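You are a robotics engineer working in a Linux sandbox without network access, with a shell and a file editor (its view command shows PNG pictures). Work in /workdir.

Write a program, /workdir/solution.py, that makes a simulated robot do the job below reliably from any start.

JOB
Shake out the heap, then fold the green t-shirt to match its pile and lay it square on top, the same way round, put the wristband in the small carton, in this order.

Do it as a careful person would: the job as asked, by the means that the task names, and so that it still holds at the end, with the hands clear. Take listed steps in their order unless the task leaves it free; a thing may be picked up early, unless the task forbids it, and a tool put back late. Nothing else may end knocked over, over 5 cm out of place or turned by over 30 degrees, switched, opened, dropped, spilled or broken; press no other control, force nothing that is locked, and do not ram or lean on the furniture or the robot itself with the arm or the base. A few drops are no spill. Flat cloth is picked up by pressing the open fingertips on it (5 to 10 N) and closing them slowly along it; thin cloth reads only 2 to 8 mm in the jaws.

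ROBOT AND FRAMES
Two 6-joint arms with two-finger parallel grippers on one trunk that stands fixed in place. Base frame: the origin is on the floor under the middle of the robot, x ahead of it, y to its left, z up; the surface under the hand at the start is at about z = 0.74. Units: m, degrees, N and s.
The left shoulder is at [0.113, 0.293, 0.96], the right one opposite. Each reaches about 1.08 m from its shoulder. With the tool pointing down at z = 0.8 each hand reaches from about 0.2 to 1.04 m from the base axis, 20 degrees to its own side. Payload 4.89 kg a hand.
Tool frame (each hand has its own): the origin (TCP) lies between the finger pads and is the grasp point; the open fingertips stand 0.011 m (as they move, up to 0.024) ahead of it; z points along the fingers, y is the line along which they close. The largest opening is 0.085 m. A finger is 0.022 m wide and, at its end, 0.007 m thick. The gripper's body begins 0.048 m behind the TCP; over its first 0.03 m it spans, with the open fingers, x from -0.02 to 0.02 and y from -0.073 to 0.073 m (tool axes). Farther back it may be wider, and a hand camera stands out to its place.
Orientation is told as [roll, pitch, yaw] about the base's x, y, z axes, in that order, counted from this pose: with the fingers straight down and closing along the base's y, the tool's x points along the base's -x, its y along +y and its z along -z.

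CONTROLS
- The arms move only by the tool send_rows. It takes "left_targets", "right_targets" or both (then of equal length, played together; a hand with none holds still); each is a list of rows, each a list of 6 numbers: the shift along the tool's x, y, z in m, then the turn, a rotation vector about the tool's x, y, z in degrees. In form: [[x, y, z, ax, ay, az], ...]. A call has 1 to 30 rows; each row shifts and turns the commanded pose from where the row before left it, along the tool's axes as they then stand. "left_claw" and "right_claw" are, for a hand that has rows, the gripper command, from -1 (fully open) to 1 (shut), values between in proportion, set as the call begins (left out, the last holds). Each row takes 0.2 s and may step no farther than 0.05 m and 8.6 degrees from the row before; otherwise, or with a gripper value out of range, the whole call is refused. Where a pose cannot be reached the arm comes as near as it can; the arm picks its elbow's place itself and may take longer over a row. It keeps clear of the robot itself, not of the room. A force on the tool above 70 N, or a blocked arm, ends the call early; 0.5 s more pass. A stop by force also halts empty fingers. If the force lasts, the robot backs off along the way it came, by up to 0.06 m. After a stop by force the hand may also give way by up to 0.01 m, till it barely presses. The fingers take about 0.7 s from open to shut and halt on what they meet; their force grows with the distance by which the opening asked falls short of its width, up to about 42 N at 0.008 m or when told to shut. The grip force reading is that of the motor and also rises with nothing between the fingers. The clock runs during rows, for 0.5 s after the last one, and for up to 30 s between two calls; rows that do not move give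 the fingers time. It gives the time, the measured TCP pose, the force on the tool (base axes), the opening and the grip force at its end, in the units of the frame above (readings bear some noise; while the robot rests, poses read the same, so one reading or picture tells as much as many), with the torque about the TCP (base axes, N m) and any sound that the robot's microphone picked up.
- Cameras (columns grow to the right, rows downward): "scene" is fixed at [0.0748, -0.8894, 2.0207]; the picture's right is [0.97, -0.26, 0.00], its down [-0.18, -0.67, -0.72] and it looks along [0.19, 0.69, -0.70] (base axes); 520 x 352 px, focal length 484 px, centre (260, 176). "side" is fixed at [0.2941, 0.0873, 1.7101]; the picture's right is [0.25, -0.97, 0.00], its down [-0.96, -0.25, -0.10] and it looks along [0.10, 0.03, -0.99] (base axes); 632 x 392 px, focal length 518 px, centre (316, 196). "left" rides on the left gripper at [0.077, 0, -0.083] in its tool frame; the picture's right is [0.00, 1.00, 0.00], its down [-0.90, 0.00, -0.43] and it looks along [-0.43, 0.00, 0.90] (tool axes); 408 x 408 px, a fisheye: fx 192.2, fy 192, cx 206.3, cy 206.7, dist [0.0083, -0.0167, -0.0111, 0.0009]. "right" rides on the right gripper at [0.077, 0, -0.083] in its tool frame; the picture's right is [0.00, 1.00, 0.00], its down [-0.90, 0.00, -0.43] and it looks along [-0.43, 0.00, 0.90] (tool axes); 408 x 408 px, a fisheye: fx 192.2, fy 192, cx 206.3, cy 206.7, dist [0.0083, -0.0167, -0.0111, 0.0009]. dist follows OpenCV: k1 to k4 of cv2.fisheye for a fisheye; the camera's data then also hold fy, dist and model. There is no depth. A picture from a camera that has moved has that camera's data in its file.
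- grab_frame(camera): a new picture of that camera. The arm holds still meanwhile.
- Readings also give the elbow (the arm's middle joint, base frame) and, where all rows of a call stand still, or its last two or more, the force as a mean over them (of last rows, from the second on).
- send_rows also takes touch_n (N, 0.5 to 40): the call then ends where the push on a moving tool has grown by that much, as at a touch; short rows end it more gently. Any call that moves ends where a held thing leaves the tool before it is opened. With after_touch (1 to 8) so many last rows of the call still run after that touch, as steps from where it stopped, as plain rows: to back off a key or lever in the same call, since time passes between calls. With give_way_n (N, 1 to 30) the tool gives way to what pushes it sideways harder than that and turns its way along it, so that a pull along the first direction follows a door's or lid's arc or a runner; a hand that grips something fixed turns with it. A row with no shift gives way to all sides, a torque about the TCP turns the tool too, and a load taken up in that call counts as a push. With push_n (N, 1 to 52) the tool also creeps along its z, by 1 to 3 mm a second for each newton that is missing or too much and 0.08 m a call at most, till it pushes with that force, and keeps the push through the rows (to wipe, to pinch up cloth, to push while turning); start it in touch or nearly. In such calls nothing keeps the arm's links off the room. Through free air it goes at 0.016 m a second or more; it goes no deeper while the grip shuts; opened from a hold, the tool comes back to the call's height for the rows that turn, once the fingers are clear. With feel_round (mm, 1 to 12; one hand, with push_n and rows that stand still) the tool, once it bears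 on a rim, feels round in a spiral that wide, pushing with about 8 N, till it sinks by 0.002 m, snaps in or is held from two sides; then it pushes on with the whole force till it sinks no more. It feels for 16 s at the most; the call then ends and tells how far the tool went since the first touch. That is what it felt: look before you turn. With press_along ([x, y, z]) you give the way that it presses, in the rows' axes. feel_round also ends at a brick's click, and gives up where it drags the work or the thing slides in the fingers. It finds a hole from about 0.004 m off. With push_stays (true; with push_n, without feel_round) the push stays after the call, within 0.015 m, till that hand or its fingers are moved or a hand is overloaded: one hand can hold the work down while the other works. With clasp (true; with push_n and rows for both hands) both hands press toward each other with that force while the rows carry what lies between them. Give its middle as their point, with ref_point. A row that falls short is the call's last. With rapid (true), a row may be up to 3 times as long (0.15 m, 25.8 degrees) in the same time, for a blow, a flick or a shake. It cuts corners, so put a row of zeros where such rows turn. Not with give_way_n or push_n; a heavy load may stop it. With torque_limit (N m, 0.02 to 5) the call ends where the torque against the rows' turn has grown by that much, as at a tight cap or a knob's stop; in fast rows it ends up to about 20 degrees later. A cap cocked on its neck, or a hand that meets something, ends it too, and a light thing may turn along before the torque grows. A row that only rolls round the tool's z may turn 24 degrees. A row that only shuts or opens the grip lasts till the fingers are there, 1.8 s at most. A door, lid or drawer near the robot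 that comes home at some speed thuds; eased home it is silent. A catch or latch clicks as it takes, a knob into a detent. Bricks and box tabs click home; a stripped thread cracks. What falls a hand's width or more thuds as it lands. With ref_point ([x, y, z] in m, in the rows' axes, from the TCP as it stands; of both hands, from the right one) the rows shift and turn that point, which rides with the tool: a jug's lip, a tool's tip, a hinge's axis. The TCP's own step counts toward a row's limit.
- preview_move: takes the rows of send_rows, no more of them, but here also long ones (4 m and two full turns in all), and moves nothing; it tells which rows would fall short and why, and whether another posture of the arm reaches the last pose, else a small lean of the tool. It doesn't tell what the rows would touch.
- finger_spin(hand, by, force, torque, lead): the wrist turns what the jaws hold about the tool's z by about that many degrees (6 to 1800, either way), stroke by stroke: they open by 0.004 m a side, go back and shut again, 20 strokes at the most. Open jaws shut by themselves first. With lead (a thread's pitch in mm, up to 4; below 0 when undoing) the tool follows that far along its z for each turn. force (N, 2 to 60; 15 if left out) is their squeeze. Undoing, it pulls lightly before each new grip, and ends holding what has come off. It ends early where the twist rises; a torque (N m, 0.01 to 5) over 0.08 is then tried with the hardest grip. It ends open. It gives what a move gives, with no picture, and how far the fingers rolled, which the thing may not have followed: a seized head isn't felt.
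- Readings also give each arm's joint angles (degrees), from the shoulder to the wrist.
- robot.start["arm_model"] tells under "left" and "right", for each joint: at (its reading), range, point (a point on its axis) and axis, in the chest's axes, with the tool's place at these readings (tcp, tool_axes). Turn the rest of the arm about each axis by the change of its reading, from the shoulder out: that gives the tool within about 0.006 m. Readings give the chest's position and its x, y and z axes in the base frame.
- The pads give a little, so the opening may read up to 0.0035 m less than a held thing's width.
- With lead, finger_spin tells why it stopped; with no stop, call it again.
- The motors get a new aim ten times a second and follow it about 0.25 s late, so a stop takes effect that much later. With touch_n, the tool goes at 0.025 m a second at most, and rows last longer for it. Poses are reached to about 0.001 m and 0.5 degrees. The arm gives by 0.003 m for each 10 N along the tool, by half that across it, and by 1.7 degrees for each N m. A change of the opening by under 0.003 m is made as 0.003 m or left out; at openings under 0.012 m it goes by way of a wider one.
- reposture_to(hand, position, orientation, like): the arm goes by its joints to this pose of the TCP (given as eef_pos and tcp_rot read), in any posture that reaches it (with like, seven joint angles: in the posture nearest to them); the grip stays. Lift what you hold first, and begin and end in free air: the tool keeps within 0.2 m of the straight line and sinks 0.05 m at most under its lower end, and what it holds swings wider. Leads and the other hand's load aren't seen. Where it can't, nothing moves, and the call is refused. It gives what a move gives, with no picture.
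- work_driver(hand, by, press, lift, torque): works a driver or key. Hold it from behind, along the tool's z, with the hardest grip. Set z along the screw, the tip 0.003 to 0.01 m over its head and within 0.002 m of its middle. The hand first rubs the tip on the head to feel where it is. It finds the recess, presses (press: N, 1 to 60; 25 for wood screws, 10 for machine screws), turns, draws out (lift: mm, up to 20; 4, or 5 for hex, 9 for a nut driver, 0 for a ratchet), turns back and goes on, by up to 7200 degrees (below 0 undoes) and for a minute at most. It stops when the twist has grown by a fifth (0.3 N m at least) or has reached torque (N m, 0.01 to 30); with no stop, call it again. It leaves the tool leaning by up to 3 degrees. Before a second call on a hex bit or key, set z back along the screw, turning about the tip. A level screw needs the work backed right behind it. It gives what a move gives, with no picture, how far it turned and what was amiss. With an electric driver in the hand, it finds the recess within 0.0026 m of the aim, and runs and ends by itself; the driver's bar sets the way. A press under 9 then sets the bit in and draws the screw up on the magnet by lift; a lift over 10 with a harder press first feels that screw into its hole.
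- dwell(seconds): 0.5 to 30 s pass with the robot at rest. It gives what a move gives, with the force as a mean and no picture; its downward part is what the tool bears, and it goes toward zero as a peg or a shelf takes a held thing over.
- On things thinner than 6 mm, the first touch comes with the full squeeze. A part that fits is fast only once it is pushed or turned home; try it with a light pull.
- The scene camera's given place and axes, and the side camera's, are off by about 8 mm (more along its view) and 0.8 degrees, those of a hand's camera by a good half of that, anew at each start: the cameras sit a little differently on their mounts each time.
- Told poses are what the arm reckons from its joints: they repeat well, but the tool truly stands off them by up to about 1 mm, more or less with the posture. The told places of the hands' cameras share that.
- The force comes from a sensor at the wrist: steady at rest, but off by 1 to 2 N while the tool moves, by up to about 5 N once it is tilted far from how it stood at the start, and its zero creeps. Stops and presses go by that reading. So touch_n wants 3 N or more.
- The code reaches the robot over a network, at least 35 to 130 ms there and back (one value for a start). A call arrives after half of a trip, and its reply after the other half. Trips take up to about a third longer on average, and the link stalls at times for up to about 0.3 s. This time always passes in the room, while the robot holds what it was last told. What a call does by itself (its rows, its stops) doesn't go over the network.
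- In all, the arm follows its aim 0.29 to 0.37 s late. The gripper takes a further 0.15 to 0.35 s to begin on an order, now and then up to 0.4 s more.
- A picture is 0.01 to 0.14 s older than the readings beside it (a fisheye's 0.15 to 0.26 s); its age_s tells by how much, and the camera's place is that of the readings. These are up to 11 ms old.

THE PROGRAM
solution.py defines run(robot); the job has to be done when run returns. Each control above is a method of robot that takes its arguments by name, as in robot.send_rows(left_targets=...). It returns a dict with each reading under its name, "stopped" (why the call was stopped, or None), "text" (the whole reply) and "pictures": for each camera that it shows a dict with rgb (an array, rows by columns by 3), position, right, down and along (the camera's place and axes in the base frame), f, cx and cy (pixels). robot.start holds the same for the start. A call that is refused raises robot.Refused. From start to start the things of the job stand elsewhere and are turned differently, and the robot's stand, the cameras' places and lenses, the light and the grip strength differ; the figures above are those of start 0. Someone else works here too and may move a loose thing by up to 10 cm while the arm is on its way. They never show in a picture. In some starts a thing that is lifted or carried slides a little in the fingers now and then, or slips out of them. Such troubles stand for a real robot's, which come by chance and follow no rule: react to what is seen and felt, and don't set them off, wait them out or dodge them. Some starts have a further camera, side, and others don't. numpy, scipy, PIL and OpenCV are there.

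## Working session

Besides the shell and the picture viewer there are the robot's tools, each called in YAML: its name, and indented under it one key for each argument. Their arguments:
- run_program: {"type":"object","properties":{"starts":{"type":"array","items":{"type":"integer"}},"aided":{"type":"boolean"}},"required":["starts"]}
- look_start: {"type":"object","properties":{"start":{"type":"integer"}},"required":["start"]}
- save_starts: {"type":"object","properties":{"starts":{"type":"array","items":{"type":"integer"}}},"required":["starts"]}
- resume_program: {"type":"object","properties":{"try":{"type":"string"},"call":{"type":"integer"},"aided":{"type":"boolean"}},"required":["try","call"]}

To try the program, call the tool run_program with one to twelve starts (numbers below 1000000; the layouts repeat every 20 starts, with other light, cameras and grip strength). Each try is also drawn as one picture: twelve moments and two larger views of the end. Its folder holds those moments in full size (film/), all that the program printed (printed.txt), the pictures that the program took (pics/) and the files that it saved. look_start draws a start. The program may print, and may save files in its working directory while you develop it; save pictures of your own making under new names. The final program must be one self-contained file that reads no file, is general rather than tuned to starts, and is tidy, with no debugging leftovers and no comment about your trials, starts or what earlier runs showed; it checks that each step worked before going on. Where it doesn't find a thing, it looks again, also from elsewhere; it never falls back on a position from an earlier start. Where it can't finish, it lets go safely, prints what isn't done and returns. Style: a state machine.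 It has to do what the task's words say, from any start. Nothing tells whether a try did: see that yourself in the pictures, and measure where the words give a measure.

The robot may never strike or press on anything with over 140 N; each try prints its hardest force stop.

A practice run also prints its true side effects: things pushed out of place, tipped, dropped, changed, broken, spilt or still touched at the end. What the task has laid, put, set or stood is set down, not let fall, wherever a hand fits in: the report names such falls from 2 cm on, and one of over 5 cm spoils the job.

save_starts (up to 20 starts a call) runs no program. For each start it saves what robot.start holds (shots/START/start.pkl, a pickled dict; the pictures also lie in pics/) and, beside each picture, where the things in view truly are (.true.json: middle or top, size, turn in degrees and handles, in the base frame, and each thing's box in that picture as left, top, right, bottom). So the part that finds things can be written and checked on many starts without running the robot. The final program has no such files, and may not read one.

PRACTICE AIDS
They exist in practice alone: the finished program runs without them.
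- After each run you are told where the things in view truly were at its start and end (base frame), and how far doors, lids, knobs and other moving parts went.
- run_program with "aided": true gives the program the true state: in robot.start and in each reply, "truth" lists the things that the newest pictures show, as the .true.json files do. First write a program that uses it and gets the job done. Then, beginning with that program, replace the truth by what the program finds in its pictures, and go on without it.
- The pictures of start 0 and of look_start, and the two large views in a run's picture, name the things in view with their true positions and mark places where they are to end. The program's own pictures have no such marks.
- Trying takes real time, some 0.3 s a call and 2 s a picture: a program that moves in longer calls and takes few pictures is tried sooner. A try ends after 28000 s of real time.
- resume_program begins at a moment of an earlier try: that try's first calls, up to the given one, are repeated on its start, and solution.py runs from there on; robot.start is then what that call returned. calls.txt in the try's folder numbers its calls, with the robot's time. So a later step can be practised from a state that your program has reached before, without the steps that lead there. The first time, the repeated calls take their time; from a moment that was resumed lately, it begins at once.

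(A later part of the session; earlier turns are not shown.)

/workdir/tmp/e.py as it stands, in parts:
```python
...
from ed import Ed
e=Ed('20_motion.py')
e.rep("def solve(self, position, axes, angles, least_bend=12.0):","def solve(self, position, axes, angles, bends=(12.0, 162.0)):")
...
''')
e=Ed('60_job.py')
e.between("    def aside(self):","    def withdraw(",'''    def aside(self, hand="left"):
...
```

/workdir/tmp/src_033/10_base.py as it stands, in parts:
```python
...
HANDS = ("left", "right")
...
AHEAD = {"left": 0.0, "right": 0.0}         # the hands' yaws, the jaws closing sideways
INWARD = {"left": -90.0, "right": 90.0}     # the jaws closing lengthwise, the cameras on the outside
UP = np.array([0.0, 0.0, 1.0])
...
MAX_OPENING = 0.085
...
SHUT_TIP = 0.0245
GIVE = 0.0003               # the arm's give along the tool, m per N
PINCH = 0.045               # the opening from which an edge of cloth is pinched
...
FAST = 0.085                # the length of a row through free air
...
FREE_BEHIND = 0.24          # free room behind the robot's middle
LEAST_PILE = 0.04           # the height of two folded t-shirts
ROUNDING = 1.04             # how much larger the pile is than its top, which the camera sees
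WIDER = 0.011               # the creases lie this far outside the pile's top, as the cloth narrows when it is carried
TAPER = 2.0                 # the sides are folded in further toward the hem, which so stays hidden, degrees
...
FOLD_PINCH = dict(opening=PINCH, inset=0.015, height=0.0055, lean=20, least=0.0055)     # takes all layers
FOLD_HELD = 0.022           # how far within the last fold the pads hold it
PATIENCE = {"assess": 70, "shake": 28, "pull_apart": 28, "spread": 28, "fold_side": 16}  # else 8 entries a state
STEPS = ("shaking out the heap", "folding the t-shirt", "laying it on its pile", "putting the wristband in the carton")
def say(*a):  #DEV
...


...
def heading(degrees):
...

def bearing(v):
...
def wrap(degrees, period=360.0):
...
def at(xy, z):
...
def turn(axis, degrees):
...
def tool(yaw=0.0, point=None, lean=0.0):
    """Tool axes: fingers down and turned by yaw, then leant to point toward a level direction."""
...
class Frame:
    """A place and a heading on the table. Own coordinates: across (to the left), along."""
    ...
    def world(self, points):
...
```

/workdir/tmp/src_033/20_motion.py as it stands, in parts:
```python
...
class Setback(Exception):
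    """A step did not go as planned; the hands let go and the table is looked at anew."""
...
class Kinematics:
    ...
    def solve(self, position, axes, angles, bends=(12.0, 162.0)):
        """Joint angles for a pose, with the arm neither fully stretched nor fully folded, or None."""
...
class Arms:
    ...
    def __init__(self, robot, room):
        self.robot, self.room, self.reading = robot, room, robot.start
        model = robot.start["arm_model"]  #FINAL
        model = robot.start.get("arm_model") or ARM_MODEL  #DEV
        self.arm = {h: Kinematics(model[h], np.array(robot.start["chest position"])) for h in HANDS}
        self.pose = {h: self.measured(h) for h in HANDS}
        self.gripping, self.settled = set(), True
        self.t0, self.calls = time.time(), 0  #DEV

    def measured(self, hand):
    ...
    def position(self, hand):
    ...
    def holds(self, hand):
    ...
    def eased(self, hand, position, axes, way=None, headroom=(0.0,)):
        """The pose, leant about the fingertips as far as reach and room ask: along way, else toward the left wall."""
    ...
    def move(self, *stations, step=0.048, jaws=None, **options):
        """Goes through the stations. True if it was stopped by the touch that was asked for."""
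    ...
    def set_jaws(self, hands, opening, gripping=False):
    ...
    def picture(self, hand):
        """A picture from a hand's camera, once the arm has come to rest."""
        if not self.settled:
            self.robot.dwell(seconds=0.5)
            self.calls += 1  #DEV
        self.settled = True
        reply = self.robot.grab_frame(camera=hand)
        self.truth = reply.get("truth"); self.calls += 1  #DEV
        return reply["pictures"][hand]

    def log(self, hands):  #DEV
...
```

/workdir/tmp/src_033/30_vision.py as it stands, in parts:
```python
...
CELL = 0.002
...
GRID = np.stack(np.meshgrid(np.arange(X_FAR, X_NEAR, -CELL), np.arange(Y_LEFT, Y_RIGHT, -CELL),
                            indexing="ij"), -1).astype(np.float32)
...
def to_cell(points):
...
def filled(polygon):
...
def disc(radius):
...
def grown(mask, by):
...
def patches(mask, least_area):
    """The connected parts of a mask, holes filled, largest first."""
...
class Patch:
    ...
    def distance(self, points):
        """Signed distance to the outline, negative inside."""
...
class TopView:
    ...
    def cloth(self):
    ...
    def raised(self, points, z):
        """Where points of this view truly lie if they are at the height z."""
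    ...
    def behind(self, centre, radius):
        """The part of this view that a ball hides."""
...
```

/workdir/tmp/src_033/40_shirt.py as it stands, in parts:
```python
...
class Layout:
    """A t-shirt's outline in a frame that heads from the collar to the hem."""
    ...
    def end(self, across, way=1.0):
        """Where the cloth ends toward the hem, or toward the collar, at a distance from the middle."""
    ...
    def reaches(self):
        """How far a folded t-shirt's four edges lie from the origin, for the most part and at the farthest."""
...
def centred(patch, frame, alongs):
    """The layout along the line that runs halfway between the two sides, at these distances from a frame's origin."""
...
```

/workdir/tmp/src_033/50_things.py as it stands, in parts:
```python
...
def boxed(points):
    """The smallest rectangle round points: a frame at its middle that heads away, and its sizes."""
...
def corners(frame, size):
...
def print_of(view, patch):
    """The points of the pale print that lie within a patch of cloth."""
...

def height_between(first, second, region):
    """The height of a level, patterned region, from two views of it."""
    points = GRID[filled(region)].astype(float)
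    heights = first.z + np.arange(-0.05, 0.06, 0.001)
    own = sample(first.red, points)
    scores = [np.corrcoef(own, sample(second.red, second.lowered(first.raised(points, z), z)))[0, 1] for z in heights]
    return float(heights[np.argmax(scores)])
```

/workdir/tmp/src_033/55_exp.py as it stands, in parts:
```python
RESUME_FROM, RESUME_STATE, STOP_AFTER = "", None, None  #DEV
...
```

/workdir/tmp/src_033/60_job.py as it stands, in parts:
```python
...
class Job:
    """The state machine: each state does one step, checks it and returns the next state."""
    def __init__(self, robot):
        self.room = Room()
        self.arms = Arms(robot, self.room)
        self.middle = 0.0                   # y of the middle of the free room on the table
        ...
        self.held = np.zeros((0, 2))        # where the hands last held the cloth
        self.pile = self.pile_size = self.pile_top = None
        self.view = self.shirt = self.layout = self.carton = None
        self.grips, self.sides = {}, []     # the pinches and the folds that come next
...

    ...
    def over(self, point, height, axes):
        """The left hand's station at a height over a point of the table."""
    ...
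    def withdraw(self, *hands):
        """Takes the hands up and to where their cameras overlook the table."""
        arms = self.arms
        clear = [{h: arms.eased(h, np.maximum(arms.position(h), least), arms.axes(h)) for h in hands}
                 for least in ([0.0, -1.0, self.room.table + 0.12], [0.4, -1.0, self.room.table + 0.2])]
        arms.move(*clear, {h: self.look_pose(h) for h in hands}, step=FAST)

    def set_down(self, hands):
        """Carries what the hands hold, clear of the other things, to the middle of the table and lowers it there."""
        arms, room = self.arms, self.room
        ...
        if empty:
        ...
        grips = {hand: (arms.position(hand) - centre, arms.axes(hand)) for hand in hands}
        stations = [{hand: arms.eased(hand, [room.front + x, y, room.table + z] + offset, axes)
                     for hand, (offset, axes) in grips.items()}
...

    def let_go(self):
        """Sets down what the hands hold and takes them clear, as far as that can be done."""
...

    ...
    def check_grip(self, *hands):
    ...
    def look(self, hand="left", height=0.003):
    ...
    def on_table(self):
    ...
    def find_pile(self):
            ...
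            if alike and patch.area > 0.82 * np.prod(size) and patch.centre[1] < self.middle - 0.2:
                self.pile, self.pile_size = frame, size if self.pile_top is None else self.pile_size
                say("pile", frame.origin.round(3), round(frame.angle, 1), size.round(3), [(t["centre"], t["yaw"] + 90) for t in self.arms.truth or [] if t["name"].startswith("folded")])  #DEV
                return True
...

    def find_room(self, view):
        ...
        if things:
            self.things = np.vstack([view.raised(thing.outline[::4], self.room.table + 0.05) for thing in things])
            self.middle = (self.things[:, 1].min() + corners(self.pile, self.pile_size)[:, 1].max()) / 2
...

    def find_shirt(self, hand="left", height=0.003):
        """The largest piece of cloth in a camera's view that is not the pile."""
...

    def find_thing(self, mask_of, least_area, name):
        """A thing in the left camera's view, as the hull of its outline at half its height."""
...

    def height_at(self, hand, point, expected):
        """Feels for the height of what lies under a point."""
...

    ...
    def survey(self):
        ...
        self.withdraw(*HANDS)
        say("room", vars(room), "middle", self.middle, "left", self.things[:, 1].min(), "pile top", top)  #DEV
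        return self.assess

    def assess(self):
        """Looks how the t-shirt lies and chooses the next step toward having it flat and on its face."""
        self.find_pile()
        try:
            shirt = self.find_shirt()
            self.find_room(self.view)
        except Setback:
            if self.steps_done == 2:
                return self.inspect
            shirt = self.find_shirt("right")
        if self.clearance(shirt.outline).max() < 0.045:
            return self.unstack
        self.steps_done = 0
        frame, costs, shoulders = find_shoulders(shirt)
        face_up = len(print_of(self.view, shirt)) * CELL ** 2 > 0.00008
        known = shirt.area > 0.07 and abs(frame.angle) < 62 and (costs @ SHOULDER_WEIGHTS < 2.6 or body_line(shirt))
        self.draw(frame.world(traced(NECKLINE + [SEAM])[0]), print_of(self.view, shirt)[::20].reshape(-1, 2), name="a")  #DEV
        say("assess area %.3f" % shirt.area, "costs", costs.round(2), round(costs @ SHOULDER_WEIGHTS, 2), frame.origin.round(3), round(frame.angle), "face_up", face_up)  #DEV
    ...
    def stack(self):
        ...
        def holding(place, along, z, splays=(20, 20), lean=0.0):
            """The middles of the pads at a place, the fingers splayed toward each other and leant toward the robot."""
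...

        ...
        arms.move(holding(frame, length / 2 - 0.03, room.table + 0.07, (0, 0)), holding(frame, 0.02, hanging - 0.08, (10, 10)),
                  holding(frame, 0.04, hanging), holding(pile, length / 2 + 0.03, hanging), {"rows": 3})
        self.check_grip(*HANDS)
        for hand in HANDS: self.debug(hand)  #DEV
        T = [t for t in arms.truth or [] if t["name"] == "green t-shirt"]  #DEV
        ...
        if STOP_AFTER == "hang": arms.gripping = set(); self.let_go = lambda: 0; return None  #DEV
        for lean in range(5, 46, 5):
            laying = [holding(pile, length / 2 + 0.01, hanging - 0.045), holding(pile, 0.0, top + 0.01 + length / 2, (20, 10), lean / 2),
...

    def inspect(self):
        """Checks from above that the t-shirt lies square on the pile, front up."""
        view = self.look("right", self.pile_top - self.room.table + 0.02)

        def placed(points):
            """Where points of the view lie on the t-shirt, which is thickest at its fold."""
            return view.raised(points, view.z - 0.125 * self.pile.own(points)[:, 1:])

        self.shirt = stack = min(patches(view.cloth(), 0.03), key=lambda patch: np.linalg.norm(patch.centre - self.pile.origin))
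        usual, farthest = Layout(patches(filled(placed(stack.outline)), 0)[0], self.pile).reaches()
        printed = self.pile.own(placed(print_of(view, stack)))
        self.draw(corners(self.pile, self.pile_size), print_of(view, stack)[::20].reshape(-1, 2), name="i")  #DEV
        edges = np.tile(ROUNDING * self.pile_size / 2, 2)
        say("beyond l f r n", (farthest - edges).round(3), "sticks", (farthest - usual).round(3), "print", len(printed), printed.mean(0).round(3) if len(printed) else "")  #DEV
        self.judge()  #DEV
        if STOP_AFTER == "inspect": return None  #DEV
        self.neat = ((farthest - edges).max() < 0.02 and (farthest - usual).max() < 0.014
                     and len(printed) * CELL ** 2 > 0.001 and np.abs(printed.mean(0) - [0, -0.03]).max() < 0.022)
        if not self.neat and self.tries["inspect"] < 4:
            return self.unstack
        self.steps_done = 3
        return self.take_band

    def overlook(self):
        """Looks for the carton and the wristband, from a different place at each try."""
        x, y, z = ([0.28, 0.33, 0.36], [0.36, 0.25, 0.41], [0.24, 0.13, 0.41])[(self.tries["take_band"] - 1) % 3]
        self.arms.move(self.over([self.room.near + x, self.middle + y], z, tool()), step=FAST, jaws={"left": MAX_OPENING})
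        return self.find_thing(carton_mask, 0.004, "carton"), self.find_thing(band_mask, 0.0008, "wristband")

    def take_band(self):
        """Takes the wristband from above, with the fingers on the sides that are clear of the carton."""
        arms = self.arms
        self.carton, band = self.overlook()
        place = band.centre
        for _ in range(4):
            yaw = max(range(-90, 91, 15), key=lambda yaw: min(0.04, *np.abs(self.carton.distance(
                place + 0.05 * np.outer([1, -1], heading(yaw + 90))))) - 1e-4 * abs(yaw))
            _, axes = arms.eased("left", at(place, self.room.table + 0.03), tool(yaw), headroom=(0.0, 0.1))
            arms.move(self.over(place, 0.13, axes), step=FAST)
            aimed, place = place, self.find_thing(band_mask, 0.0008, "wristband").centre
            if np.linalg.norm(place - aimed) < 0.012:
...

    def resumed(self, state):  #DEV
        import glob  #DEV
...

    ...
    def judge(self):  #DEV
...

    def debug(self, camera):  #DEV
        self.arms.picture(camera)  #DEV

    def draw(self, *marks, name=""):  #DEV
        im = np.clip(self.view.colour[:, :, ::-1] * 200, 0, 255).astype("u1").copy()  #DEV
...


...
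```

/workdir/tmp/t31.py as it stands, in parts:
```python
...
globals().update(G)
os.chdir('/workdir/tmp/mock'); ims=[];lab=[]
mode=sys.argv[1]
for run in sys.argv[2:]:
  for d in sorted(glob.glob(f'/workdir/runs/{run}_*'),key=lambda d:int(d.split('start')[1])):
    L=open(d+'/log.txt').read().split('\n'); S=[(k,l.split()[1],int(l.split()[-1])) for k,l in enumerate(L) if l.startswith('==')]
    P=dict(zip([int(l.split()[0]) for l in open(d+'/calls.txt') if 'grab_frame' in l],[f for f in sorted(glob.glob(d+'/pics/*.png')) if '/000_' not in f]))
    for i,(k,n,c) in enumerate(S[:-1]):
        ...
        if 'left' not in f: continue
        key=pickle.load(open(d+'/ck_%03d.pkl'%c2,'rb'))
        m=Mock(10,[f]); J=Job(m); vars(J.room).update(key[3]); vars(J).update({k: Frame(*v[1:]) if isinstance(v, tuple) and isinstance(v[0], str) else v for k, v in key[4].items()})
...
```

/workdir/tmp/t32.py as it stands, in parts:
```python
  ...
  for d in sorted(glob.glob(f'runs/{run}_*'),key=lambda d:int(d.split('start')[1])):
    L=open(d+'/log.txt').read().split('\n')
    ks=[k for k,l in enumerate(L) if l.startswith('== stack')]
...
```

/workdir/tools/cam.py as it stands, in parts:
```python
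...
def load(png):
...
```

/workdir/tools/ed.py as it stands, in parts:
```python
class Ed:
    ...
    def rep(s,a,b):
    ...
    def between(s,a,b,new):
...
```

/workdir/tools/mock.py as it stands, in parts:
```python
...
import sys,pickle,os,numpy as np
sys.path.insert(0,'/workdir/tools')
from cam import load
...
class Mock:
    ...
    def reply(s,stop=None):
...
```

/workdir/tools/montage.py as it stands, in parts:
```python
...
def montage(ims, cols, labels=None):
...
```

```bash
cd /workdir && grep -n grab_frame runs/033_start132/calls.txt | sed -n '14,30p'; ls runs/033_start132/pics | grep png | tr '\n' ' '; sed -n '100,110p' runs/033_start132/calls.txt | cut -c1-200
```

```text
77:77 139.6 s grab_frame
86:86 156.2 s grab_frame
87:87 156.3 s grab_frame
96:96 174.9 s grab_frame
99:99 177.8 s grab_frame
104:104 190.0 s grab_frame
105:105 190.1 s grab_frame
111:111 200.9 s grab_frame
114:114 204.4 s grab_frame
115:115 204.5 s grab_frame
118:118 207.9 s grab_frame
121:121 209.9 s grab_frame
131:131 225.6 s grab_frame
132:132 225.7 s grab_frame
135:135 229.3 s grab_frame
138:138 232.1 s grab_frame
141:141 234.1 s grab_frame
000_left.png 000_right.png 000_scene.png 000_side.png 003_left.png 004_right.png 008_right.png 014_right.png 015_left.png 030_left.png 041_right.png 042_left.png 052_left.png 069_right.png 070_left.png 085_right.png 086_left.png 097_left.png 108_left.png 109_left.png 119_right.png 123_right.png 129_left.png 130_right.png 137_right.png 140_left.png 141_left.png 144_left.png 147_left.png 159_left.png 160_left.png 163_left.png 166_left.png 169_left.png 178_left.png 181_left.png 100 180.7 s send_rows
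101 183.2 s send_rows
102 188.9 s send_rows
103 190.0 s dwell
104 190.0 s grab_frame
105 190.1 s grab_frame
106 193.4 s send_rows
107 194.7 s send_rows
108 197.4 s send_rows
109 199.8 s send_rows
110 200.9 s dwell
```

```bash
cd /workdir && python -c "
import cv2,numpy as np
d='runs/033_start132/pics/'
ims=[cv2.resize(cv2.imread(d+f),None,fx=1.2,fy=1.2) for f in ('123_right.png','129_left.png','130_right.png','137_right.png')]
cv2.imwrite('tmp/m.png',np.hstack(ims))"
```

```text
(no output)
```

View /workdir/tmp/m.png

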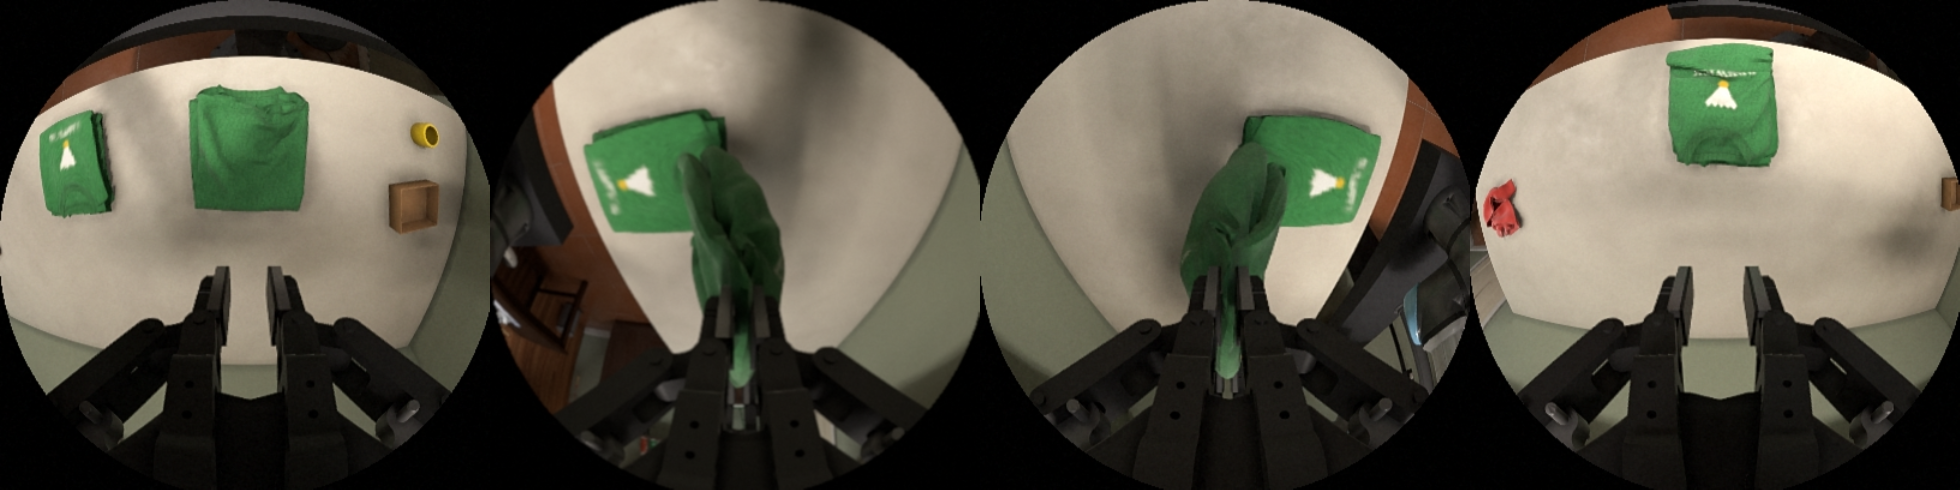

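```bash
cd /workdir && cat tools/mock.py | head -60; cat > tmp/t33.py <<'EOF'
# pile yaw estimates and smoothness of stacks on saved pictures
import sys,os,glob,pickle,re; sys.path.insert(0,'/workdir/tools')
from mock import *
from montage import montage
globals().update(G)
os.chdir('/workdir/tmp/mock'); ims=[];lab=[]; errs=[]
for run in sys.argv[1:]:
  for d in sorted(glob.glob(f'/workdir/runs/{run}_*'),key=lambda d:int(d.split('start')[1])):
    L=open(d+'/log.txt').read().split('\n'); S=[(k,l.split()[1],int(l.split()[-1])) for k,l in enumerate(L) if l.startswith('==')]
    P=dict(zip([int(l.split()[0]) for l in open(d+'/calls.txt') if 'grab_frame' in l],[f for f in sorted(glob.glob(d+'/pics/*.png')) if '/000_' not in f]))
    for i,(k,n,c) in enumerate(S):
        if n!='inspect': continue
        key=pickle.load(open(d+'/ck_%03d.pkl'%c,'rb')); tag=d.split('/')[-1].replace('start','')
        T=next((l for l in L[k:] if l.startswith('TRUE')),None)
        if not T: continue
        yaw=float(T.split('] ')[1].split()[0])
        cs=S[i-1][2]; f0=P[min(x for x in P if x>cs)]; f1=P[min(x for x in P if x>c)]
        m=Mock(10,[f0,f1]); J=Job(m); vars(J.room).update(key[3]); vars(J).update({k: Frame(*v[1:]) if isinstance(v, tuple) and isinstance(v[0], str) else v for k, v in key[4].items()})
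        J.arms.picture=lambda h,fs=[f0,f1]:load(fs.pop(0))
        v=J.look('right',J.pile_top-J.room.table); p=min(patches(v.cloth(),0.03),key=lambda p:np.linalg.norm(p.centre-J.pile.origin))
        fr,size=boxed(p.outline); lay=Layout(p,fr); a=np.linspace(-0.08,0.08,17)
        near=fr.angle-np.degrees(np.arctan(np.polyfit(a,[lay.end(x,-1) for x in a],1)[0]))
        mid=centred(p,fr,np.linspace(-0.08,0.08,17)).frame.angle
        pr=fr.own(print_of(v,p)); tx=pr[pr[:,1]<pr[:,1].min()+0.022]; text=fr.angle-np.degrees(np.arctan(np.polyfit(tx[:,0],tx[:,1],1)[0]))
        errs.append([fr.angle-yaw,near-yaw,mid-yaw,text-yaw])
        v=J.look('right',J.pile_top-J.room.table+0.02); p=min(patches(v.cloth(),0.03),key=lambda p:np.linalg.norm(p.centre-J.pile.origin))
        pr2=J.pile.own(print_of(v,p))
        g=v.green; dark=1-g/np.maximum(cv2.morphologyEx(np.minimum(g,np.median(g[p.mask])),cv2.MORPH_CLOSE,disc(0.01)),1e-3)
        own=J.pile.own(GRID); reg=grown(p.mask,-0.012)&(own[...,1]<0.055)
        print(tag,np.round(errs[-1],1),'print',len(pr),len(pr2),np.ptp(pr,axis=0).round(3),np.ptp(pr2,axis=0).round(3) if len(pr2) else '','dark',[(dark[reg]>t).sum() for t in (0.1,0.15,0.2,0.3)])
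        im=np.clip(v.colour[:,:,::-1]*200,0,255).astype('u1').copy(); im[reg&(dark>0.15)]=(0,0,255)
        u,w=to_cell(J.pile.origin).astype(int); ims.append(cv2.resize(im[w-80:w+80,u-80:u+80],None,fx=1.5,fy=1.5)); lab.append(tag)
print(np.mean(errs,0).round(2),np.std(errs,0).round(2))
cv2.imwrite('/workdir/tmp/m.png',montage(ims,8,lab))
EOF
grep -n "def load" tools/*.py
```

```text
# kinematic mock robot: replays given pictures
import sys,pickle,os,numpy as np
sys.path.insert(0,'/workdir/tools')
from cam import load
from scipy.spatial.transform import Rotation as Rot
G={}; exec(open('/workdir/solution.py').read(),G)
class Mock:
    class Refused(Exception): pass
    def __init__(s,layout,pics):
        s.start=pickle.load(open(f'/workdir/shots/{layout}/start.pkl','rb')); s.r={k:v for k,v in s.start.items() if k!='pictures'}
        s.A=G['Arms'](s,G['Room']()); s.pose=dict(s.A.pose); s.q={h:s.A.angles(h) for h in G['HANDS']}; s.pics=list(pics); s.t=0
    def reply(s,stop=None):
        for h in s.pose:
            p,R=s.pose[h]; s.r[h+'_eef_pos']=p.tolist(); s.r[h+'_tcp_rot']=Rot.from_matrix(R@G['TOOL_DOWN']).as_euler('xyz',degrees=True).tolist()
            q=s.q[h]; s.r[h+'_joint angles']=[q[0],q[1],0,*q[2:]]
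        s.r['time_s']=s.t; s.r['stopped']=stop; s.r['text']=''; return dict(s.r)
    def send_rows(s,**k):
        stop=None; track={h:[s.q[h]] for h in s.pose}
        for h in s.pose:
            rows=k.get(h+'_targets')
            if not rows: continue
            assert len(rows)<=30
            for r in rows:
                m=3 if k.get('rapid') else 1
                assert np.linalg.norm(r[:3])<=0.05*m and np.linalg.norm(r[3:])<=8.6*m,r
                p,R=s.pose[h]; s.pose[h]=(p+R@r[:3],R@Rot.from_rotvec(r[3:],degrees=True).as_matrix())
                s.q[h]=s.A.arm[h].solve(*s.pose[h],s.q[h]); assert s.q[h] is not None; track[h].append(s.q[h])
                if 'touch_n' in k and s.pose[h][0][2]<(0.8055 if s.pose[h][0][1]<-0.3 and s.pose[h][0][0]<0.62 else 0.765): stop='touch'; break
            if h+'_claw' in k: s.r[h+'_gripper_width']=max((1-k[h+'_claw'])/2*0.085,0.008 if "touch_n" in k or s.pose[h][0][2]<0.78 else 0)
            n=len(rows)
        s.t+=0.2*n+0.6
        if hasattr(s,'gaps'):
            for i in range(n+1):
                a,b=[s.A.arm[h].balls(track[h][min(i,len(track[h])-1)]) for h in s.pose]
                s.gaps.append(((np.linalg.norm(a[:,None,:3]-b[None,:,:3],axis=2)-a[:,None,3]-b[None,:,3]).min(),(round(s.t),i,s.pose['left'][0].round(2).tolist())))
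        return s.reply(stop)
    def dwell(s,seconds): return s.reply()
    def grab_frame(s,camera):
        r=s.reply(); r['pictures']={camera:load(s.pics.pop(0)) if camera in s.pose else None}; return r
tools/cam.py:2:def load(png):
```

```bash
cd /workdir && python tmp/t33.py 022 032 033
```

```text
022_2 [-1.8 -2.4 -0.   0.5] print 931 862 [0.106 0.097] [0.113 0.1  ] dark [np.int64(9), np.int64(0), np.int64(0), np.int64(0)]
022_3 [ 0.  -2.5  0.   0. ] print 935 964 [0.106 0.096] [0.116 0.092] dark [np.int64(1), np.int64(0), np.int64(0), np.int64(0)]
022_7 [-3.1 -3.8 -1.3 -0.7] print 1029 1087 [0.108 0.099] [0.118 0.102] dark [np.int64(0), np.int64(0), np.int64(0), np.int64(0)]
022_7 [-3.4 -4.  -1.5 -0.8] print 1045 986 [0.109 0.098] [0.11  0.099] dark [np.int64(0), np.int64(0), np.int64(0), np.int64(0)]
022_9 [-1.2 -2.2  0.   0.3] print 890 870 [0.105 0.094] [0.111 0.095] dark [np.int64(125), np.int64(65), np.int64(3), np.int64(0)]
022_18 [-3.  -3.6 -0.8 -0.2] print 914 873 [0.106 0.096] [0.108 0.1  ] dark [np.int64(38), np.int64(4), np.int64(2), np.int64(0)]
032_100 [-1.4 -2.7 -0.6 -0.4] print 946 956 [0.104 0.094] [0.113 0.09 ] dark [np.int64(0), np.int64(0), np.int64(0), np.int64(0)]
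032_101 [-0.4 -2.1  0.4  0.6] print 945 950 [0.106 0.095] [0.113 0.094] dark [np.int64(0), np.int64(0), np.int64(0), np.int64(0)]
032_104 [ 1.  -1.6  0.5  0.4] print 962 908 [0.104 0.096] [0.114 0.09 ] dark [np.int64(48), np.int64(2), np.int64(0), np.int64(0)]
032_105 [-2.6 -3.5 -0.6  0.1] print 959 996 [0.107 0.097] [0.113 0.098] dark [np.int64(8), np.int64(0), np.int64(0), np.int64(0)]
032_106 [-1.7 -3.  -0.7 -0.4] print 976 987 [0.109 0.096] [0.112 0.095] dark [np.int64(7), np.int64(0), np.int64(0), np.int64(0)]
032_108 [-2.2 -2.8  0.1  0.7] print 894 1013 [0.105 0.097] [0.118 0.098] dark [np.int64(11), np.int64(0), np.int64(0), np.int64(0)]
032_108 [-2.  -2.6  0.2  0.6] print 892 996 [0.106 0.096] [0.117 0.097] dark [np.int64(3), np.int64(0), np.int64(0), np.int64(0)]
032_110 [-1.6 -2.4 -0.   0.5] print 952 1096 [0.105 0.097] [0.117 0.097] dark [np.int64(13), np.int64(0), np.int64(0), np.int64(0)]
032_111 [ 1.  -2.3 -0.2  0.2] print 958 1123 [0.106 0.096] [0.118 0.098] dark [np.int64(20), np.int64(2), np.int64(0), np.int64(0)]
032_114 [-2.9 -3.7 -1.  -0.5] print 930 1050 [0.106 0.096] [0.115 0.097] dark [np.int64(0), np.int64(0), np.int64(0), np.int64(0)]
032_117 [-2.  -3.1  0.1  0.4] print 954 964 [0.106 0.096] [0.11  0.096] dark [np.int64(1), np.int64(0), np.int64(0), np.int64(0)]
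032_117 [-2.  -3.7 -0.2 -0.2] print 956 886 [0.106 0.094] [0.114 0.094] dark [np.int64(268), np.int64(145), np.int64(73), np.int64(5)]
033_120 [-2.2 -3.1 -0.8  0.1] print 935 934 [0.107 0.096] [0.113 0.096] dark [np.int64(4), np.int64(0), np.int64(0), np.int64(0)]
033_122 [-0.9 -2.   0.6  1.1] print 930 906 [0.106 0.095] [0.107 0.092] dark [np.int64(56), np.int64(7), np.int64(0), np.int64(0)]
033_123 [ 0.  -2.5  0.2  0.2] print 911 987 [0.104 0.094] [0.112 0.094] dark [np.int64(24), np.int64(0), np.int64(0), np.int64(0)]
033_125 [-2.6 -3.4 -0.3 -0.1] print 974 969 [0.107 0.098] [0.115 0.098] dark [np.int64(0), np.int64(0), np.int64(0), np.int64(0)]
033_127 [-2.4 -3.4 -0.6  0. ] print 922 932 [0.106 0.097] [0.116 0.101] dark [np.int64(49), np.int64(19), np.int64(0), np.int64(0)]
033_129 [-2.  -3.2 -0.7 -0.5] print 1020 1030 [0.108 0.098] [0.114 0.1  ] dark [np.int64(0), np.int64(0), np.int64(0), np.int64(0)]
033_132 [-1.6 -2.5  0.1  0.7] print 969 619 [0.108 0.098] [0.1   0.078] dark [np.int64(324), np.int64(205), np.int64(152), np.int64(54)]
033_133 [-3.  -3.7 -0.9 -0.4] print 929 990 [0.106 0.095] [0.115 0.094] dark [np.int64(0), np.int64(0), np.int64(0), np.int64(0)]
033_135 [-3.4 -4.  -1.3 -1. ] print 986 1016 [0.107 0.098] [0.115 0.094] dark [np.int64(0), np.int64(0), np.int64(0), np.int64(0)]
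033_137 [-3.  -3.2 -0.4  0.5] print 952 985 [0.102 0.094] [0.108 0.092] dark [np.int64(38), np.int64(0), np.int64(0), np.int64(0)]
033_137 [-1.8 -2.9 -0.2  0.5] print 960 993 [0.102 0.095] [0.108 0.097] dark [np.int64(0), np.int64(0), np.int64(0), np.int64(0)]
033_138 [-3.3 -4.  -1.5 -0.9] print 894 884 [0.102 0.094] [0.112 0.093] dark [np.int64(3), np.int64(0), np.int64(0), np.int64(0)]
033_139 [-2.3 -3.1 -0.6 -0.1] print 936 937 [0.105 0.096] [0.114 0.096] dark [np.int64(0), np.int64(0), np.int64(0), np.int64(0)]
[-1.86 -3.   -0.38  0.04] [1.17 0.65 0.56 0.53]
```

View /workdir/tmp/m.png

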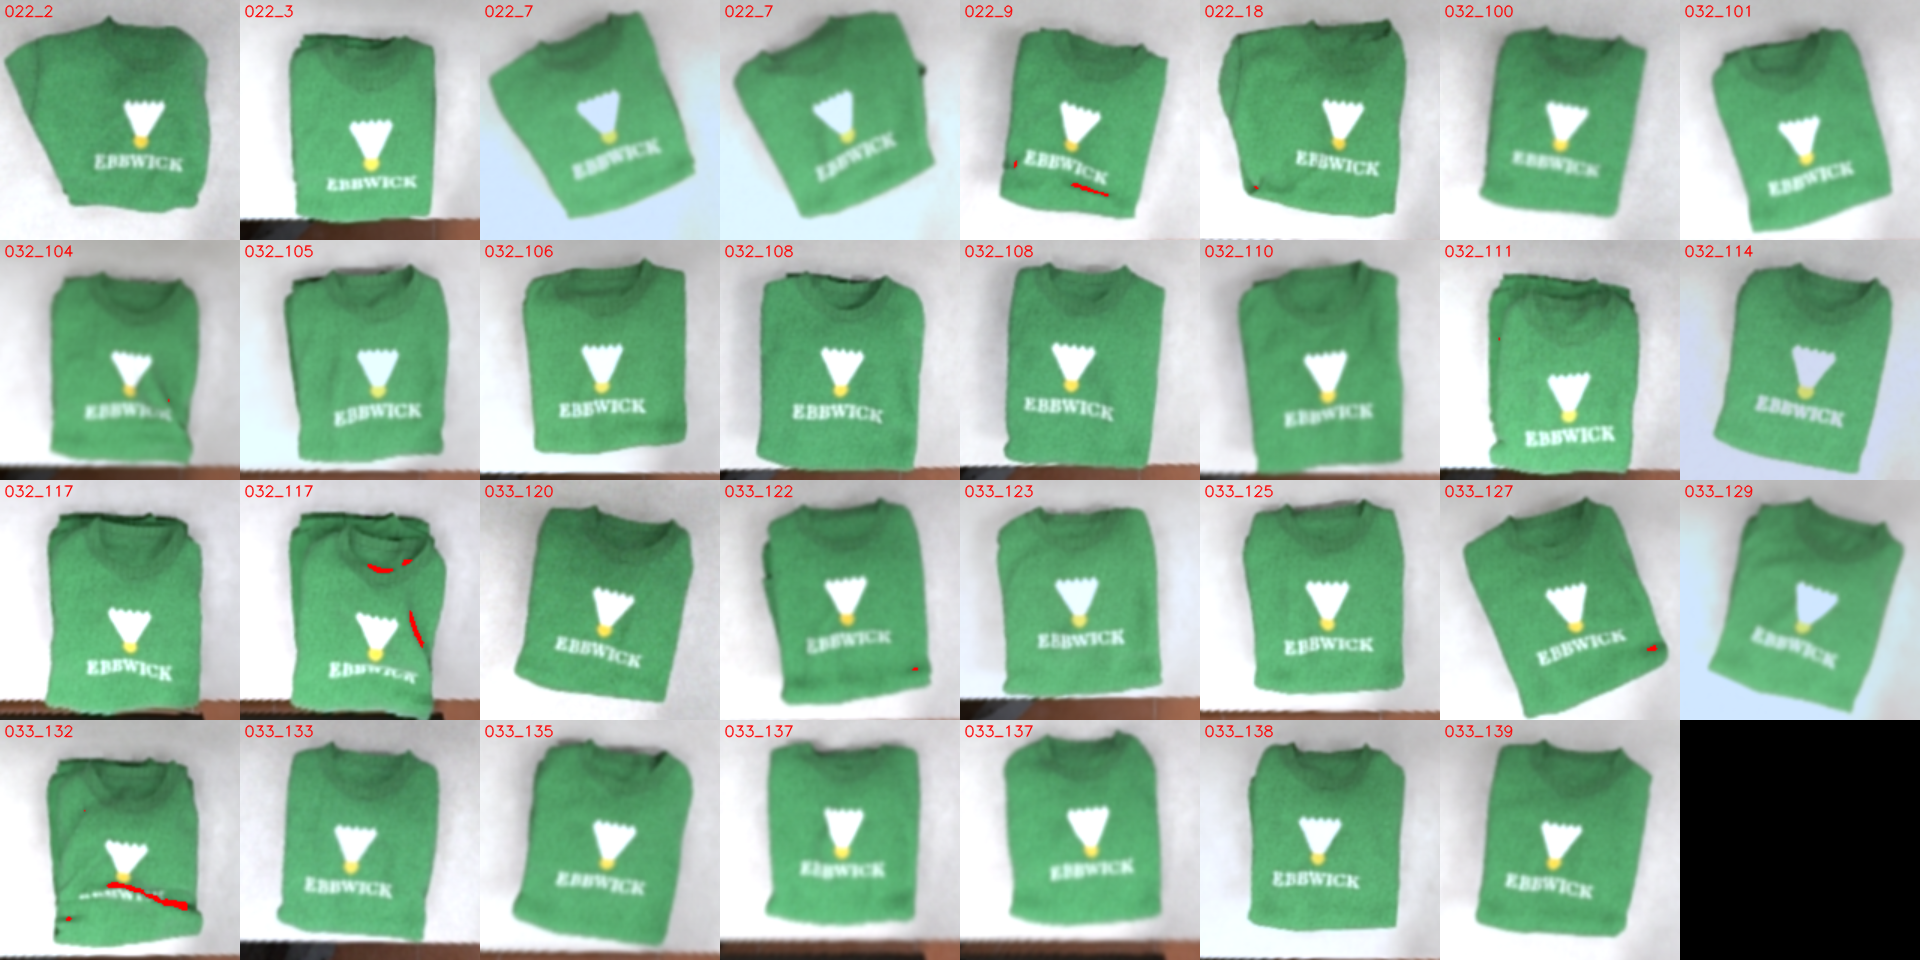

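```bash
cd /workdir && cat tools/ed.py && cat > tmp/e1.py <<'EOF'
import sys; sys.path.insert(0,'/workdir/tools')
from ed import Ed
e=Ed('10_base.py')
e.rep("WIDER = 0.011 ","WIDER = 0.013 ")
e.rep("FOLD_HELD = 0.022 ","FOLD_HELD = 0.016 ")
e.rep("GIVE = 0.0003 ","CAMERA_OUT = 0.077          # a hand's camera stands out this far along the tool's x\nGIVE = 0.0003 ")
e.rep("LEAST_PILE = 0.04 ","THING_HEIGHT = 0.05         # of the wristband and of the carton\nLEAST_PILE = 0.04 ")

e=Ed('20_motion.py')
e.rep("        self.gripping, self.settled = set(), True\n","        self.gripping, self.settled = set(), True\n        self.camera_error = {h: np.zeros(3) for h in HANDS}     # in the tool's axes\n")
e.rep('''        return reply["pictures"][hand]
''','''        camera = reply["pictures"][hand]
        return dict(camera, position=camera["position"] - self.axes(hand) @ self.camera_error[hand])
''')

e=Ed('50_things.py')
e.rep('''def height_between(''','''def creases_of(view, patch):
    """The points within a patch of cloth that lie in narrow shadows."""
    plain = np.minimum(view.green, np.median(view.green[patch.mask]))
    around = cv2.morphologyEx(plain, cv2.MORPH_CLOSE, disc(0.01))
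    return GRID[(view.green < 0.85 * around) & grown(patch.mask, -0.012)].astype(float)


def height_between(''')

e=Ed('60_job.py')
e.rep("        self.pile = self.pile_size = self.pile_top = None\n","        self.pile = self.pile_size = self.pile_top = self.print_size = None\n")
e.between('''        clear = [{h: arms.eased(h, np.maximum''','''        arms.move(*clear''','''        bounds = (([0.0, -1.0, room.table + 0.12], 2.0), ([0.4, -1.0, room.table + 0.2], [room.front + 0.42, 1.0, 2.0]))
        clear = [{h: arms.eased(h, np.clip(arms.position(h), low, high), arms.axes(h)) for h in hands} for low, high in bounds]
''')
e.rep('''overlook the table."""
        arms = self.arms
''','''overlook the table."""
        arms, room = self.arms, self.room
''')
e.rep('"""Carries what the hands hold, clear of the other things, to the middle of the table and lowers it there."""','"""Lowers what the hands hold: the t-shirt in the middle of the table, the wristband where it was taken."""')
e.between('''        stations = [{hand: arms.eased(hand, [room.front + x''','''    def let_go''','''        if self.steps_done < 3:
            way = [(room.front + 0.25, centre[1], 0.5), (room.front + 0.25, self.middle, 0.5),
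                   (room.front + 0.4, self.middle, 0.1), (room.front + 0.4, self.middle, 0.035)]
        else:
            way = [(*centre[:2], 0.13), (*self.held[0], 0.13), (*self.held[0], 0.03)]
        stations = [{hand: arms.eased(hand, [x, y, room.table + z] + offset, axes)
                     for hand, (offset, axes) in grips.items()} for x, y, z in way]
        arms.move(*stations[:-1])
        arms.move(stations[-1], touch_n=6.0)

''')
e.rep('''                self.pile, self.pile_size = frame, size if self.pile_top is None else self.pile_size
''','''                self.pile = frame = centred(patch, frame, np.linspace(-0.08, 0.08, 17)).frame
                if self.pile_top is None:
                    self.pile_size, self.print_size = size, len(print_of(view, patch))
''')
e.rep("self.room.table + 0.05) for thing in things])","self.room.table + THING_HEIGHT) for thing in things])")
e.between('''    def find_thing(''','''    def height_at(''','''    def cloth_near(self, hand, point, height):
        """The piece of cloth in a camera's view that lies nearest to a point."""
        found = patches(self.look(hand, height).cloth(), 0.008)
        if not found:
            raise Setback("no cloth is in view")
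        return min(found, key=lambda patch: np.linalg.norm(patch.centre - point))

    def find_thing(self, mask_of, least_area, name):
        """The footprint of a thing in the left camera's view: what its foot and its top have in common."""
        view = self.look("left", THING_HEIGHT / 2)
        mask = mask_of(view) & self.on_table()
        if self.arms.holds("left"):
            mask &= ~view.behind(self.arms.position("left") - 0.01 * UP, 0.05)
        for patch in patches(grown(grown(mask, -0.002), 0.002), least_area):
            hull = cv2.convexHull(patch.outline.astype(np.float32))[:, 0]
            foot, top = (filled(view.raised(hull, self.room.table + height)) for height in (0.0, THING_HEIGHT))
            for footprint in patches(foot & top, least_area / 2):
                self.shirt = None; self.draw(footprint.outline[::3], name=name)  #DEV
                say(name, footprint.centre.round(3), boxed(footprint.outline)[1].round(3), round(boxed(footprint.outline)[0].angle), [t.get("centre") for t in self.arms.truth or [] if name in t["name"]])  #DEV
                return footprint
        raise Setback(f"the {name} is not in view")

''')
e.rep('''"pile top", top)  #DEV
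        return self.assess
''','''"pile top", top)  #DEV
        return self.calibrate

    def calibrate(self):
        """Finds how far the cameras sit off their told places: what one sees from a spot shifts as its hand turns."""
        arms = self.arms
        marks = {"left": self.find_shirt().centre, "right": self.pile.origin}
        seen = []
        for yaws in (AHEAD, INWARD):
            arms.move({hand: (at(marks[hand] + CAMERA_OUT * heading(yaws[hand]), self.room.table + 0.38), tool(yaws[hand]))
                       for hand in HANDS}, step=FAST)
            seen.append({hand: self.cloth_near(hand, marks[hand], 0.04).centre for hand in HANDS})
        for hand in HANDS:
            error = np.linalg.solve((tool() - tool(INWARD[hand]))[:2, :2], seen[0][hand] - seen[1][hand])
            say("camera", hand, (1000 * error).round(1))  #DEV
            if np.linalg.norm(error) < 0.02:
                arms.camera_error[hand] = at(error, 0.0)
        self.withdraw(*HANDS)
        return self.assess
''')
e.rep('''holding(pile, length / 2 + 0.03, hanging), {"rows": 3})''','''holding(pile, length / 2 + 0.03, hanging), {"rows": 9})''')
e.between('''        for hand in HANDS: self.debug(hand)''','''        for lean in range(5, 46, 5)''','')
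e.between('''    def inspect(self):''','''    def resumed(''','''    def inspect(self):
        """Checks from above that the t-shirt lies smooth and square on the pile, front up."""
        stack = self.cloth_near("right", self.pile.origin, self.pile_top - self.room.table + 0.02)
        view = self.view

        def placed(points):
            """Where points of the view lie on the t-shirt, which is thickest at its fold."""
            return view.raised(points, view.z - 0.125 * self.pile.own(points)[:, 1:])

        usual, farthest = Layout(patches(filled(placed(stack.outline)), 0)[0], self.pile).reaches()
        printed = self.pile.own(placed(print_of(view, stack)))
        creases = np.sum(self.pile.own(creases_of(view, stack))[:, 1] < 0.055) * CELL ** 2
        edges = np.tile(ROUNDING * self.pile_size / 2, 2)
        self.shirt = stack; self.draw(corners(self.pile, self.pile_size), creases_of(view, stack).reshape(-1, 2), name="i")  #DEV
        say("beyond l f r n", (farthest - edges).round(3), "sticks", (farthest - usual).round(3), "print", len(printed), self.print_size, printed.mean(0).round(3) if len(printed) else "", "creases", round(creases / CELL ** 2))  #DEV
        self.judge()  #DEV
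        if STOP_AFTER == "inspect": return None  #DEV
        self.neat = ((farthest - edges).max() < 0.018 and (farthest - usual).max() < 0.014 and creases < 0.00025
                     and len(printed) > 0.8 * self.print_size and np.abs(printed.mean(0) - PRINT).max() < 0.022)
        if not self.neat and self.tries["inspect"] < 4:
            return self.unstack
        self.steps_done = 3
        return self.take_band

    def overlook(self):
        """Looks for the carton and the wristband, from a different place at each try."""
        x, y, z = ([0.28, 0.33, 0.36], [0.36, 0.25, 0.41], [0.24, 0.13, 0.41])[(self.tries["take_band"] - 1) % 3]
        self.arms.move(self.over([self.room.near + x, self.middle + y], z, tool()), step=FAST)
        return self.find_thing(carton_mask, 0.004, "carton"), self.find_thing(band_mask, 0.0008, "wristband")

    def band_grip(self, place):
        """The yaw and opening that keep both fingers on the wristband's side of the carton's wall, and their room."""
        side = np.sign(self.carton.distance(place[None])[0])
        opening = MAX_OPENING if side > 0 else 0.07
        tips = np.array([[1, 1], [1, -1], [-1, 1], [-1, -1]]) * [opening / 2 + 0.008, 0.011]
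        rooms = {yaw: min(0.03, *side * self.carton.distance(Frame(place, yaw).world(tips))) for yaw in range(-90, 91, 5)}
        yaw = max(rooms, key=lambda yaw: rooms[yaw] - 5e-5 * abs(yaw))
        return yaw, opening, rooms[yaw]

    def take_band(self):
        """Takes the wristband from above, with the fingers on the sides that are clear of the carton."""
        arms = self.arms
        self.carton, band = self.overlook()
        place = band.centre
        for _ in range(4):
            arms.move(self.over(place + [CAMERA_OUT, 0.0], 0.14, tool()), step=FAST, jaws={"left": MAX_OPENING})
            aimed, place = place, self.find_thing(band_mask, 0.0008, "wristband").centre
            if np.linalg.norm(place - aimed) < 0.02:
                break
        yaw, opening, room = self.band_grip(place)
        say("grip", yaw, opening, round(room, 3))  #DEV
        if room < 0.007:
            if not self.in_carton(place):
                raise Setback("there is no room for the fingers")
            print("The wristband has slipped into the carton, too near its wall to be taken up again.")
            self.steps_done = 4
            return None
        self.held = place[None]
        _, axes = arms.eased("left", at(place, self.room.table + 0.03), tool(yaw), headroom=(0.0, 0.1))
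        arms.move(dict(self.over(place, 0.12, axes), step=FAST), self.over(place, 0.08, axes), jaws={"left": opening})
        if arms.move(self.over(place, 0.03, axes), step=0.005, touch_n=5.0):
            raise Setback("a finger came down on something")
        arms.set_jaws(["left"], 0.0, gripping=True)
        if not arms.holds("left"):
            raise Setback("the wristband was missed")
        return self.put_band

    def in_carton(self, point):
        return self.carton.distance(point[None])[0] < -0.015

    def put_band(self):
        """Sets the wristband down in the middle of the carton."""
        arms, table = self.arms, self.room.table
        frame, size = boxed(self.carton.outline)
        held, yaw = arms.axes("left"), bearing(arms.axes("left")[:, 1]) - 90
        arms.move(self.over(arms.position("left"), 0.11, held), step=0.03)
        for _ in range(4):
            arms.move(self.over(frame.origin + [0.1, 0.0], 0.18, tool()), step=0.035)
            self.check_grip("left")
            aimed, (frame, seen) = frame.origin, boxed(self.find_thing(carton_mask, 0.003, "carton").outline)
            if max(seen) > max(size) + 0.03:
                raise Setback("the carton does not stand on the table")
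            if np.linalg.norm(frame.origin - aimed) < 0.015:
                break
        axes = turn(UP, wrap(frame.angle + (0 if seen[0] > seen[1] else 90), 180) - yaw) @ held
        arms.move(self.over(frame.origin, 0.11, axes), step=0.035)
        arms.move(self.over(frame.origin, 0.024, axes), step=0.005, touch_n=4.0)
        if arms.position("left")[2] > table + 0.056:
            return self.put_band
        arms.set_jaws(["left"], min(arms.opening("left") + 0.012, MAX_OPENING))
        arms.move(self.over(frame.origin, 0.17, axes))
        self.carton, band = self.overlook()
        if not self.in_carton(band.centre):
            return self.take_band
        self.steps_done = 4
        return None

''')
e.between('''    def debug(self''','''    def draw(self''','')
e=Ed('10_base.py')
e.rep("PATIENCE =","PRINT = (0.0, -0.03)        # the middle of the print on a folded t-shirt\nPATIENCE =")
EOF
python tmp/e1.py && python tools/build.py && cat tmp/dry2.py
```

```text
class Ed:
    def __init__(s,p): s.p='/workdir/src/'+p; s.s=open(s.p).read()
    def rep(s,a,b):
        assert s.s.count(a)==1,(a,s.s.count(a)); s.s=s.s.replace(a,b); s.save()
    def between(s,a,b,new):
        assert s.s.count(a)==1,(a,s.s.count(a))
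        i=s.s.index(a); j=s.s.index(b,i); s.s=s.s[:i]+new+s.s[j:]; s.save()
    def save(s): open(s.p,'w').write(s.s)
1337 lines
# kinematic dry run of the band step and of set_down
import sys,os,glob; sys.path.insert(0,'/workdir/tools')
from mock import *
globals().update(G)
os.chdir('/workdir/tmp/mock')
def job(near,mid,left=None):
    m=Mock(10,[]); m.grab_frame=lambda camera: dict(pictures={camera:None}); J=Job(m); J.draw=lambda *a,**k:None; J.arms.truth=None
    J.room.near,J.room.far,J.room.left=near,near+0.8,left or mid+0.6; J.middle=mid
    J.pile,J.pile_size,J.pile_top=Frame((near+0.19,mid-0.41),0),np.array([0.209,0.233]),0.781; J.things=np.array([[near+0.1,mid+0.3]])
    J.arms.move({h:J.look_pose(h) for h in HANDS},step=FAST); return J
box=lambda c,a,s: patches(filled(corners(Frame(c,a),s)),0)[0]
for near,mid,left,band,carton,ang in [(0.18,-0.04,0.567,(0.314,0.281),(0.472,0.359),-20),(0.23,-0.04,0.567,(0.317,0.339),(0.454,0.364),0),(0.18,-0.04,0.567,(0.22,0.29),(0.432,0.293),9),(0.23,-0.04,0.567,(0.26,0.4),(0.37,0.36),30),
   (0.285,0.07,0.66,(0.38,0.408),(0.533,0.443),15),(0.23,-0.04,0.567,(0.32,0.43),(0.5,0.45),-35),(0.23,-0.04,0.567,(0.36,0.24),(0.38,0.34),10),(0.285,-0.04,0.567,(0.44,0.32),(0.65,0.33),-14),(0.18,-0.04,0.567,(0.3,0.2),(0.335,0.3),50)]:
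    J=job(near,mid,left); J.tries['take_band']=1; J.arms.holds=lambda h: True
    J.find_thing=lambda m,a,name: box(carton,ang,(0.12,0.1)) if name=='carton' else box(band,0,(0.05,0.05))
    try:
        st=J.take_band(); r1=J.arms.reading['left_tcp_rot']; st(); res='ok'
    except Setback as e: res=str(e)
    print(band,carton,res,np.round(r1))
for near,mid,left in ((0.23,-0.034,0.567),(0.18,-0.04,0.567),(0.285,0.07,0.66)):
  for name in ('stack','spread','pull','fold'):
    for held in (['left'],['right'],['left','right']):
        J=job(near,mid,left); A=J.arms
        st={'stack':J.abreast([near+0.3,mid-0.41],1.05,0.15,INWARD),'spread':J.abreast([near+0.33,mid],1.24,0.3,INWARD),'pull':J.abreast([J.room.front+0.2,mid],1.16,0.5,AHEAD),'fold':J.abreast([J.room.front+0.3,mid],0.85,0.13,INWARD)}[name]
        try:
            A.move(J.abreast([near+0.35,mid],1.1,0.3,INWARD if name!='pull' else AHEAD)); A.move(st); A.gripping={'left','right'}; A.holds=lambda h: h in held
            J.set_down(held); A.holds=lambda h: False; J.let_go(); ok=all(np.linalg.norm(A.position(h)-J.look_pose(h)[0])<0.01 for h in HANDS)
            if not ok: print(near,name,held,'not back')
        except Setback as e: print(near,name,held,e)
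```

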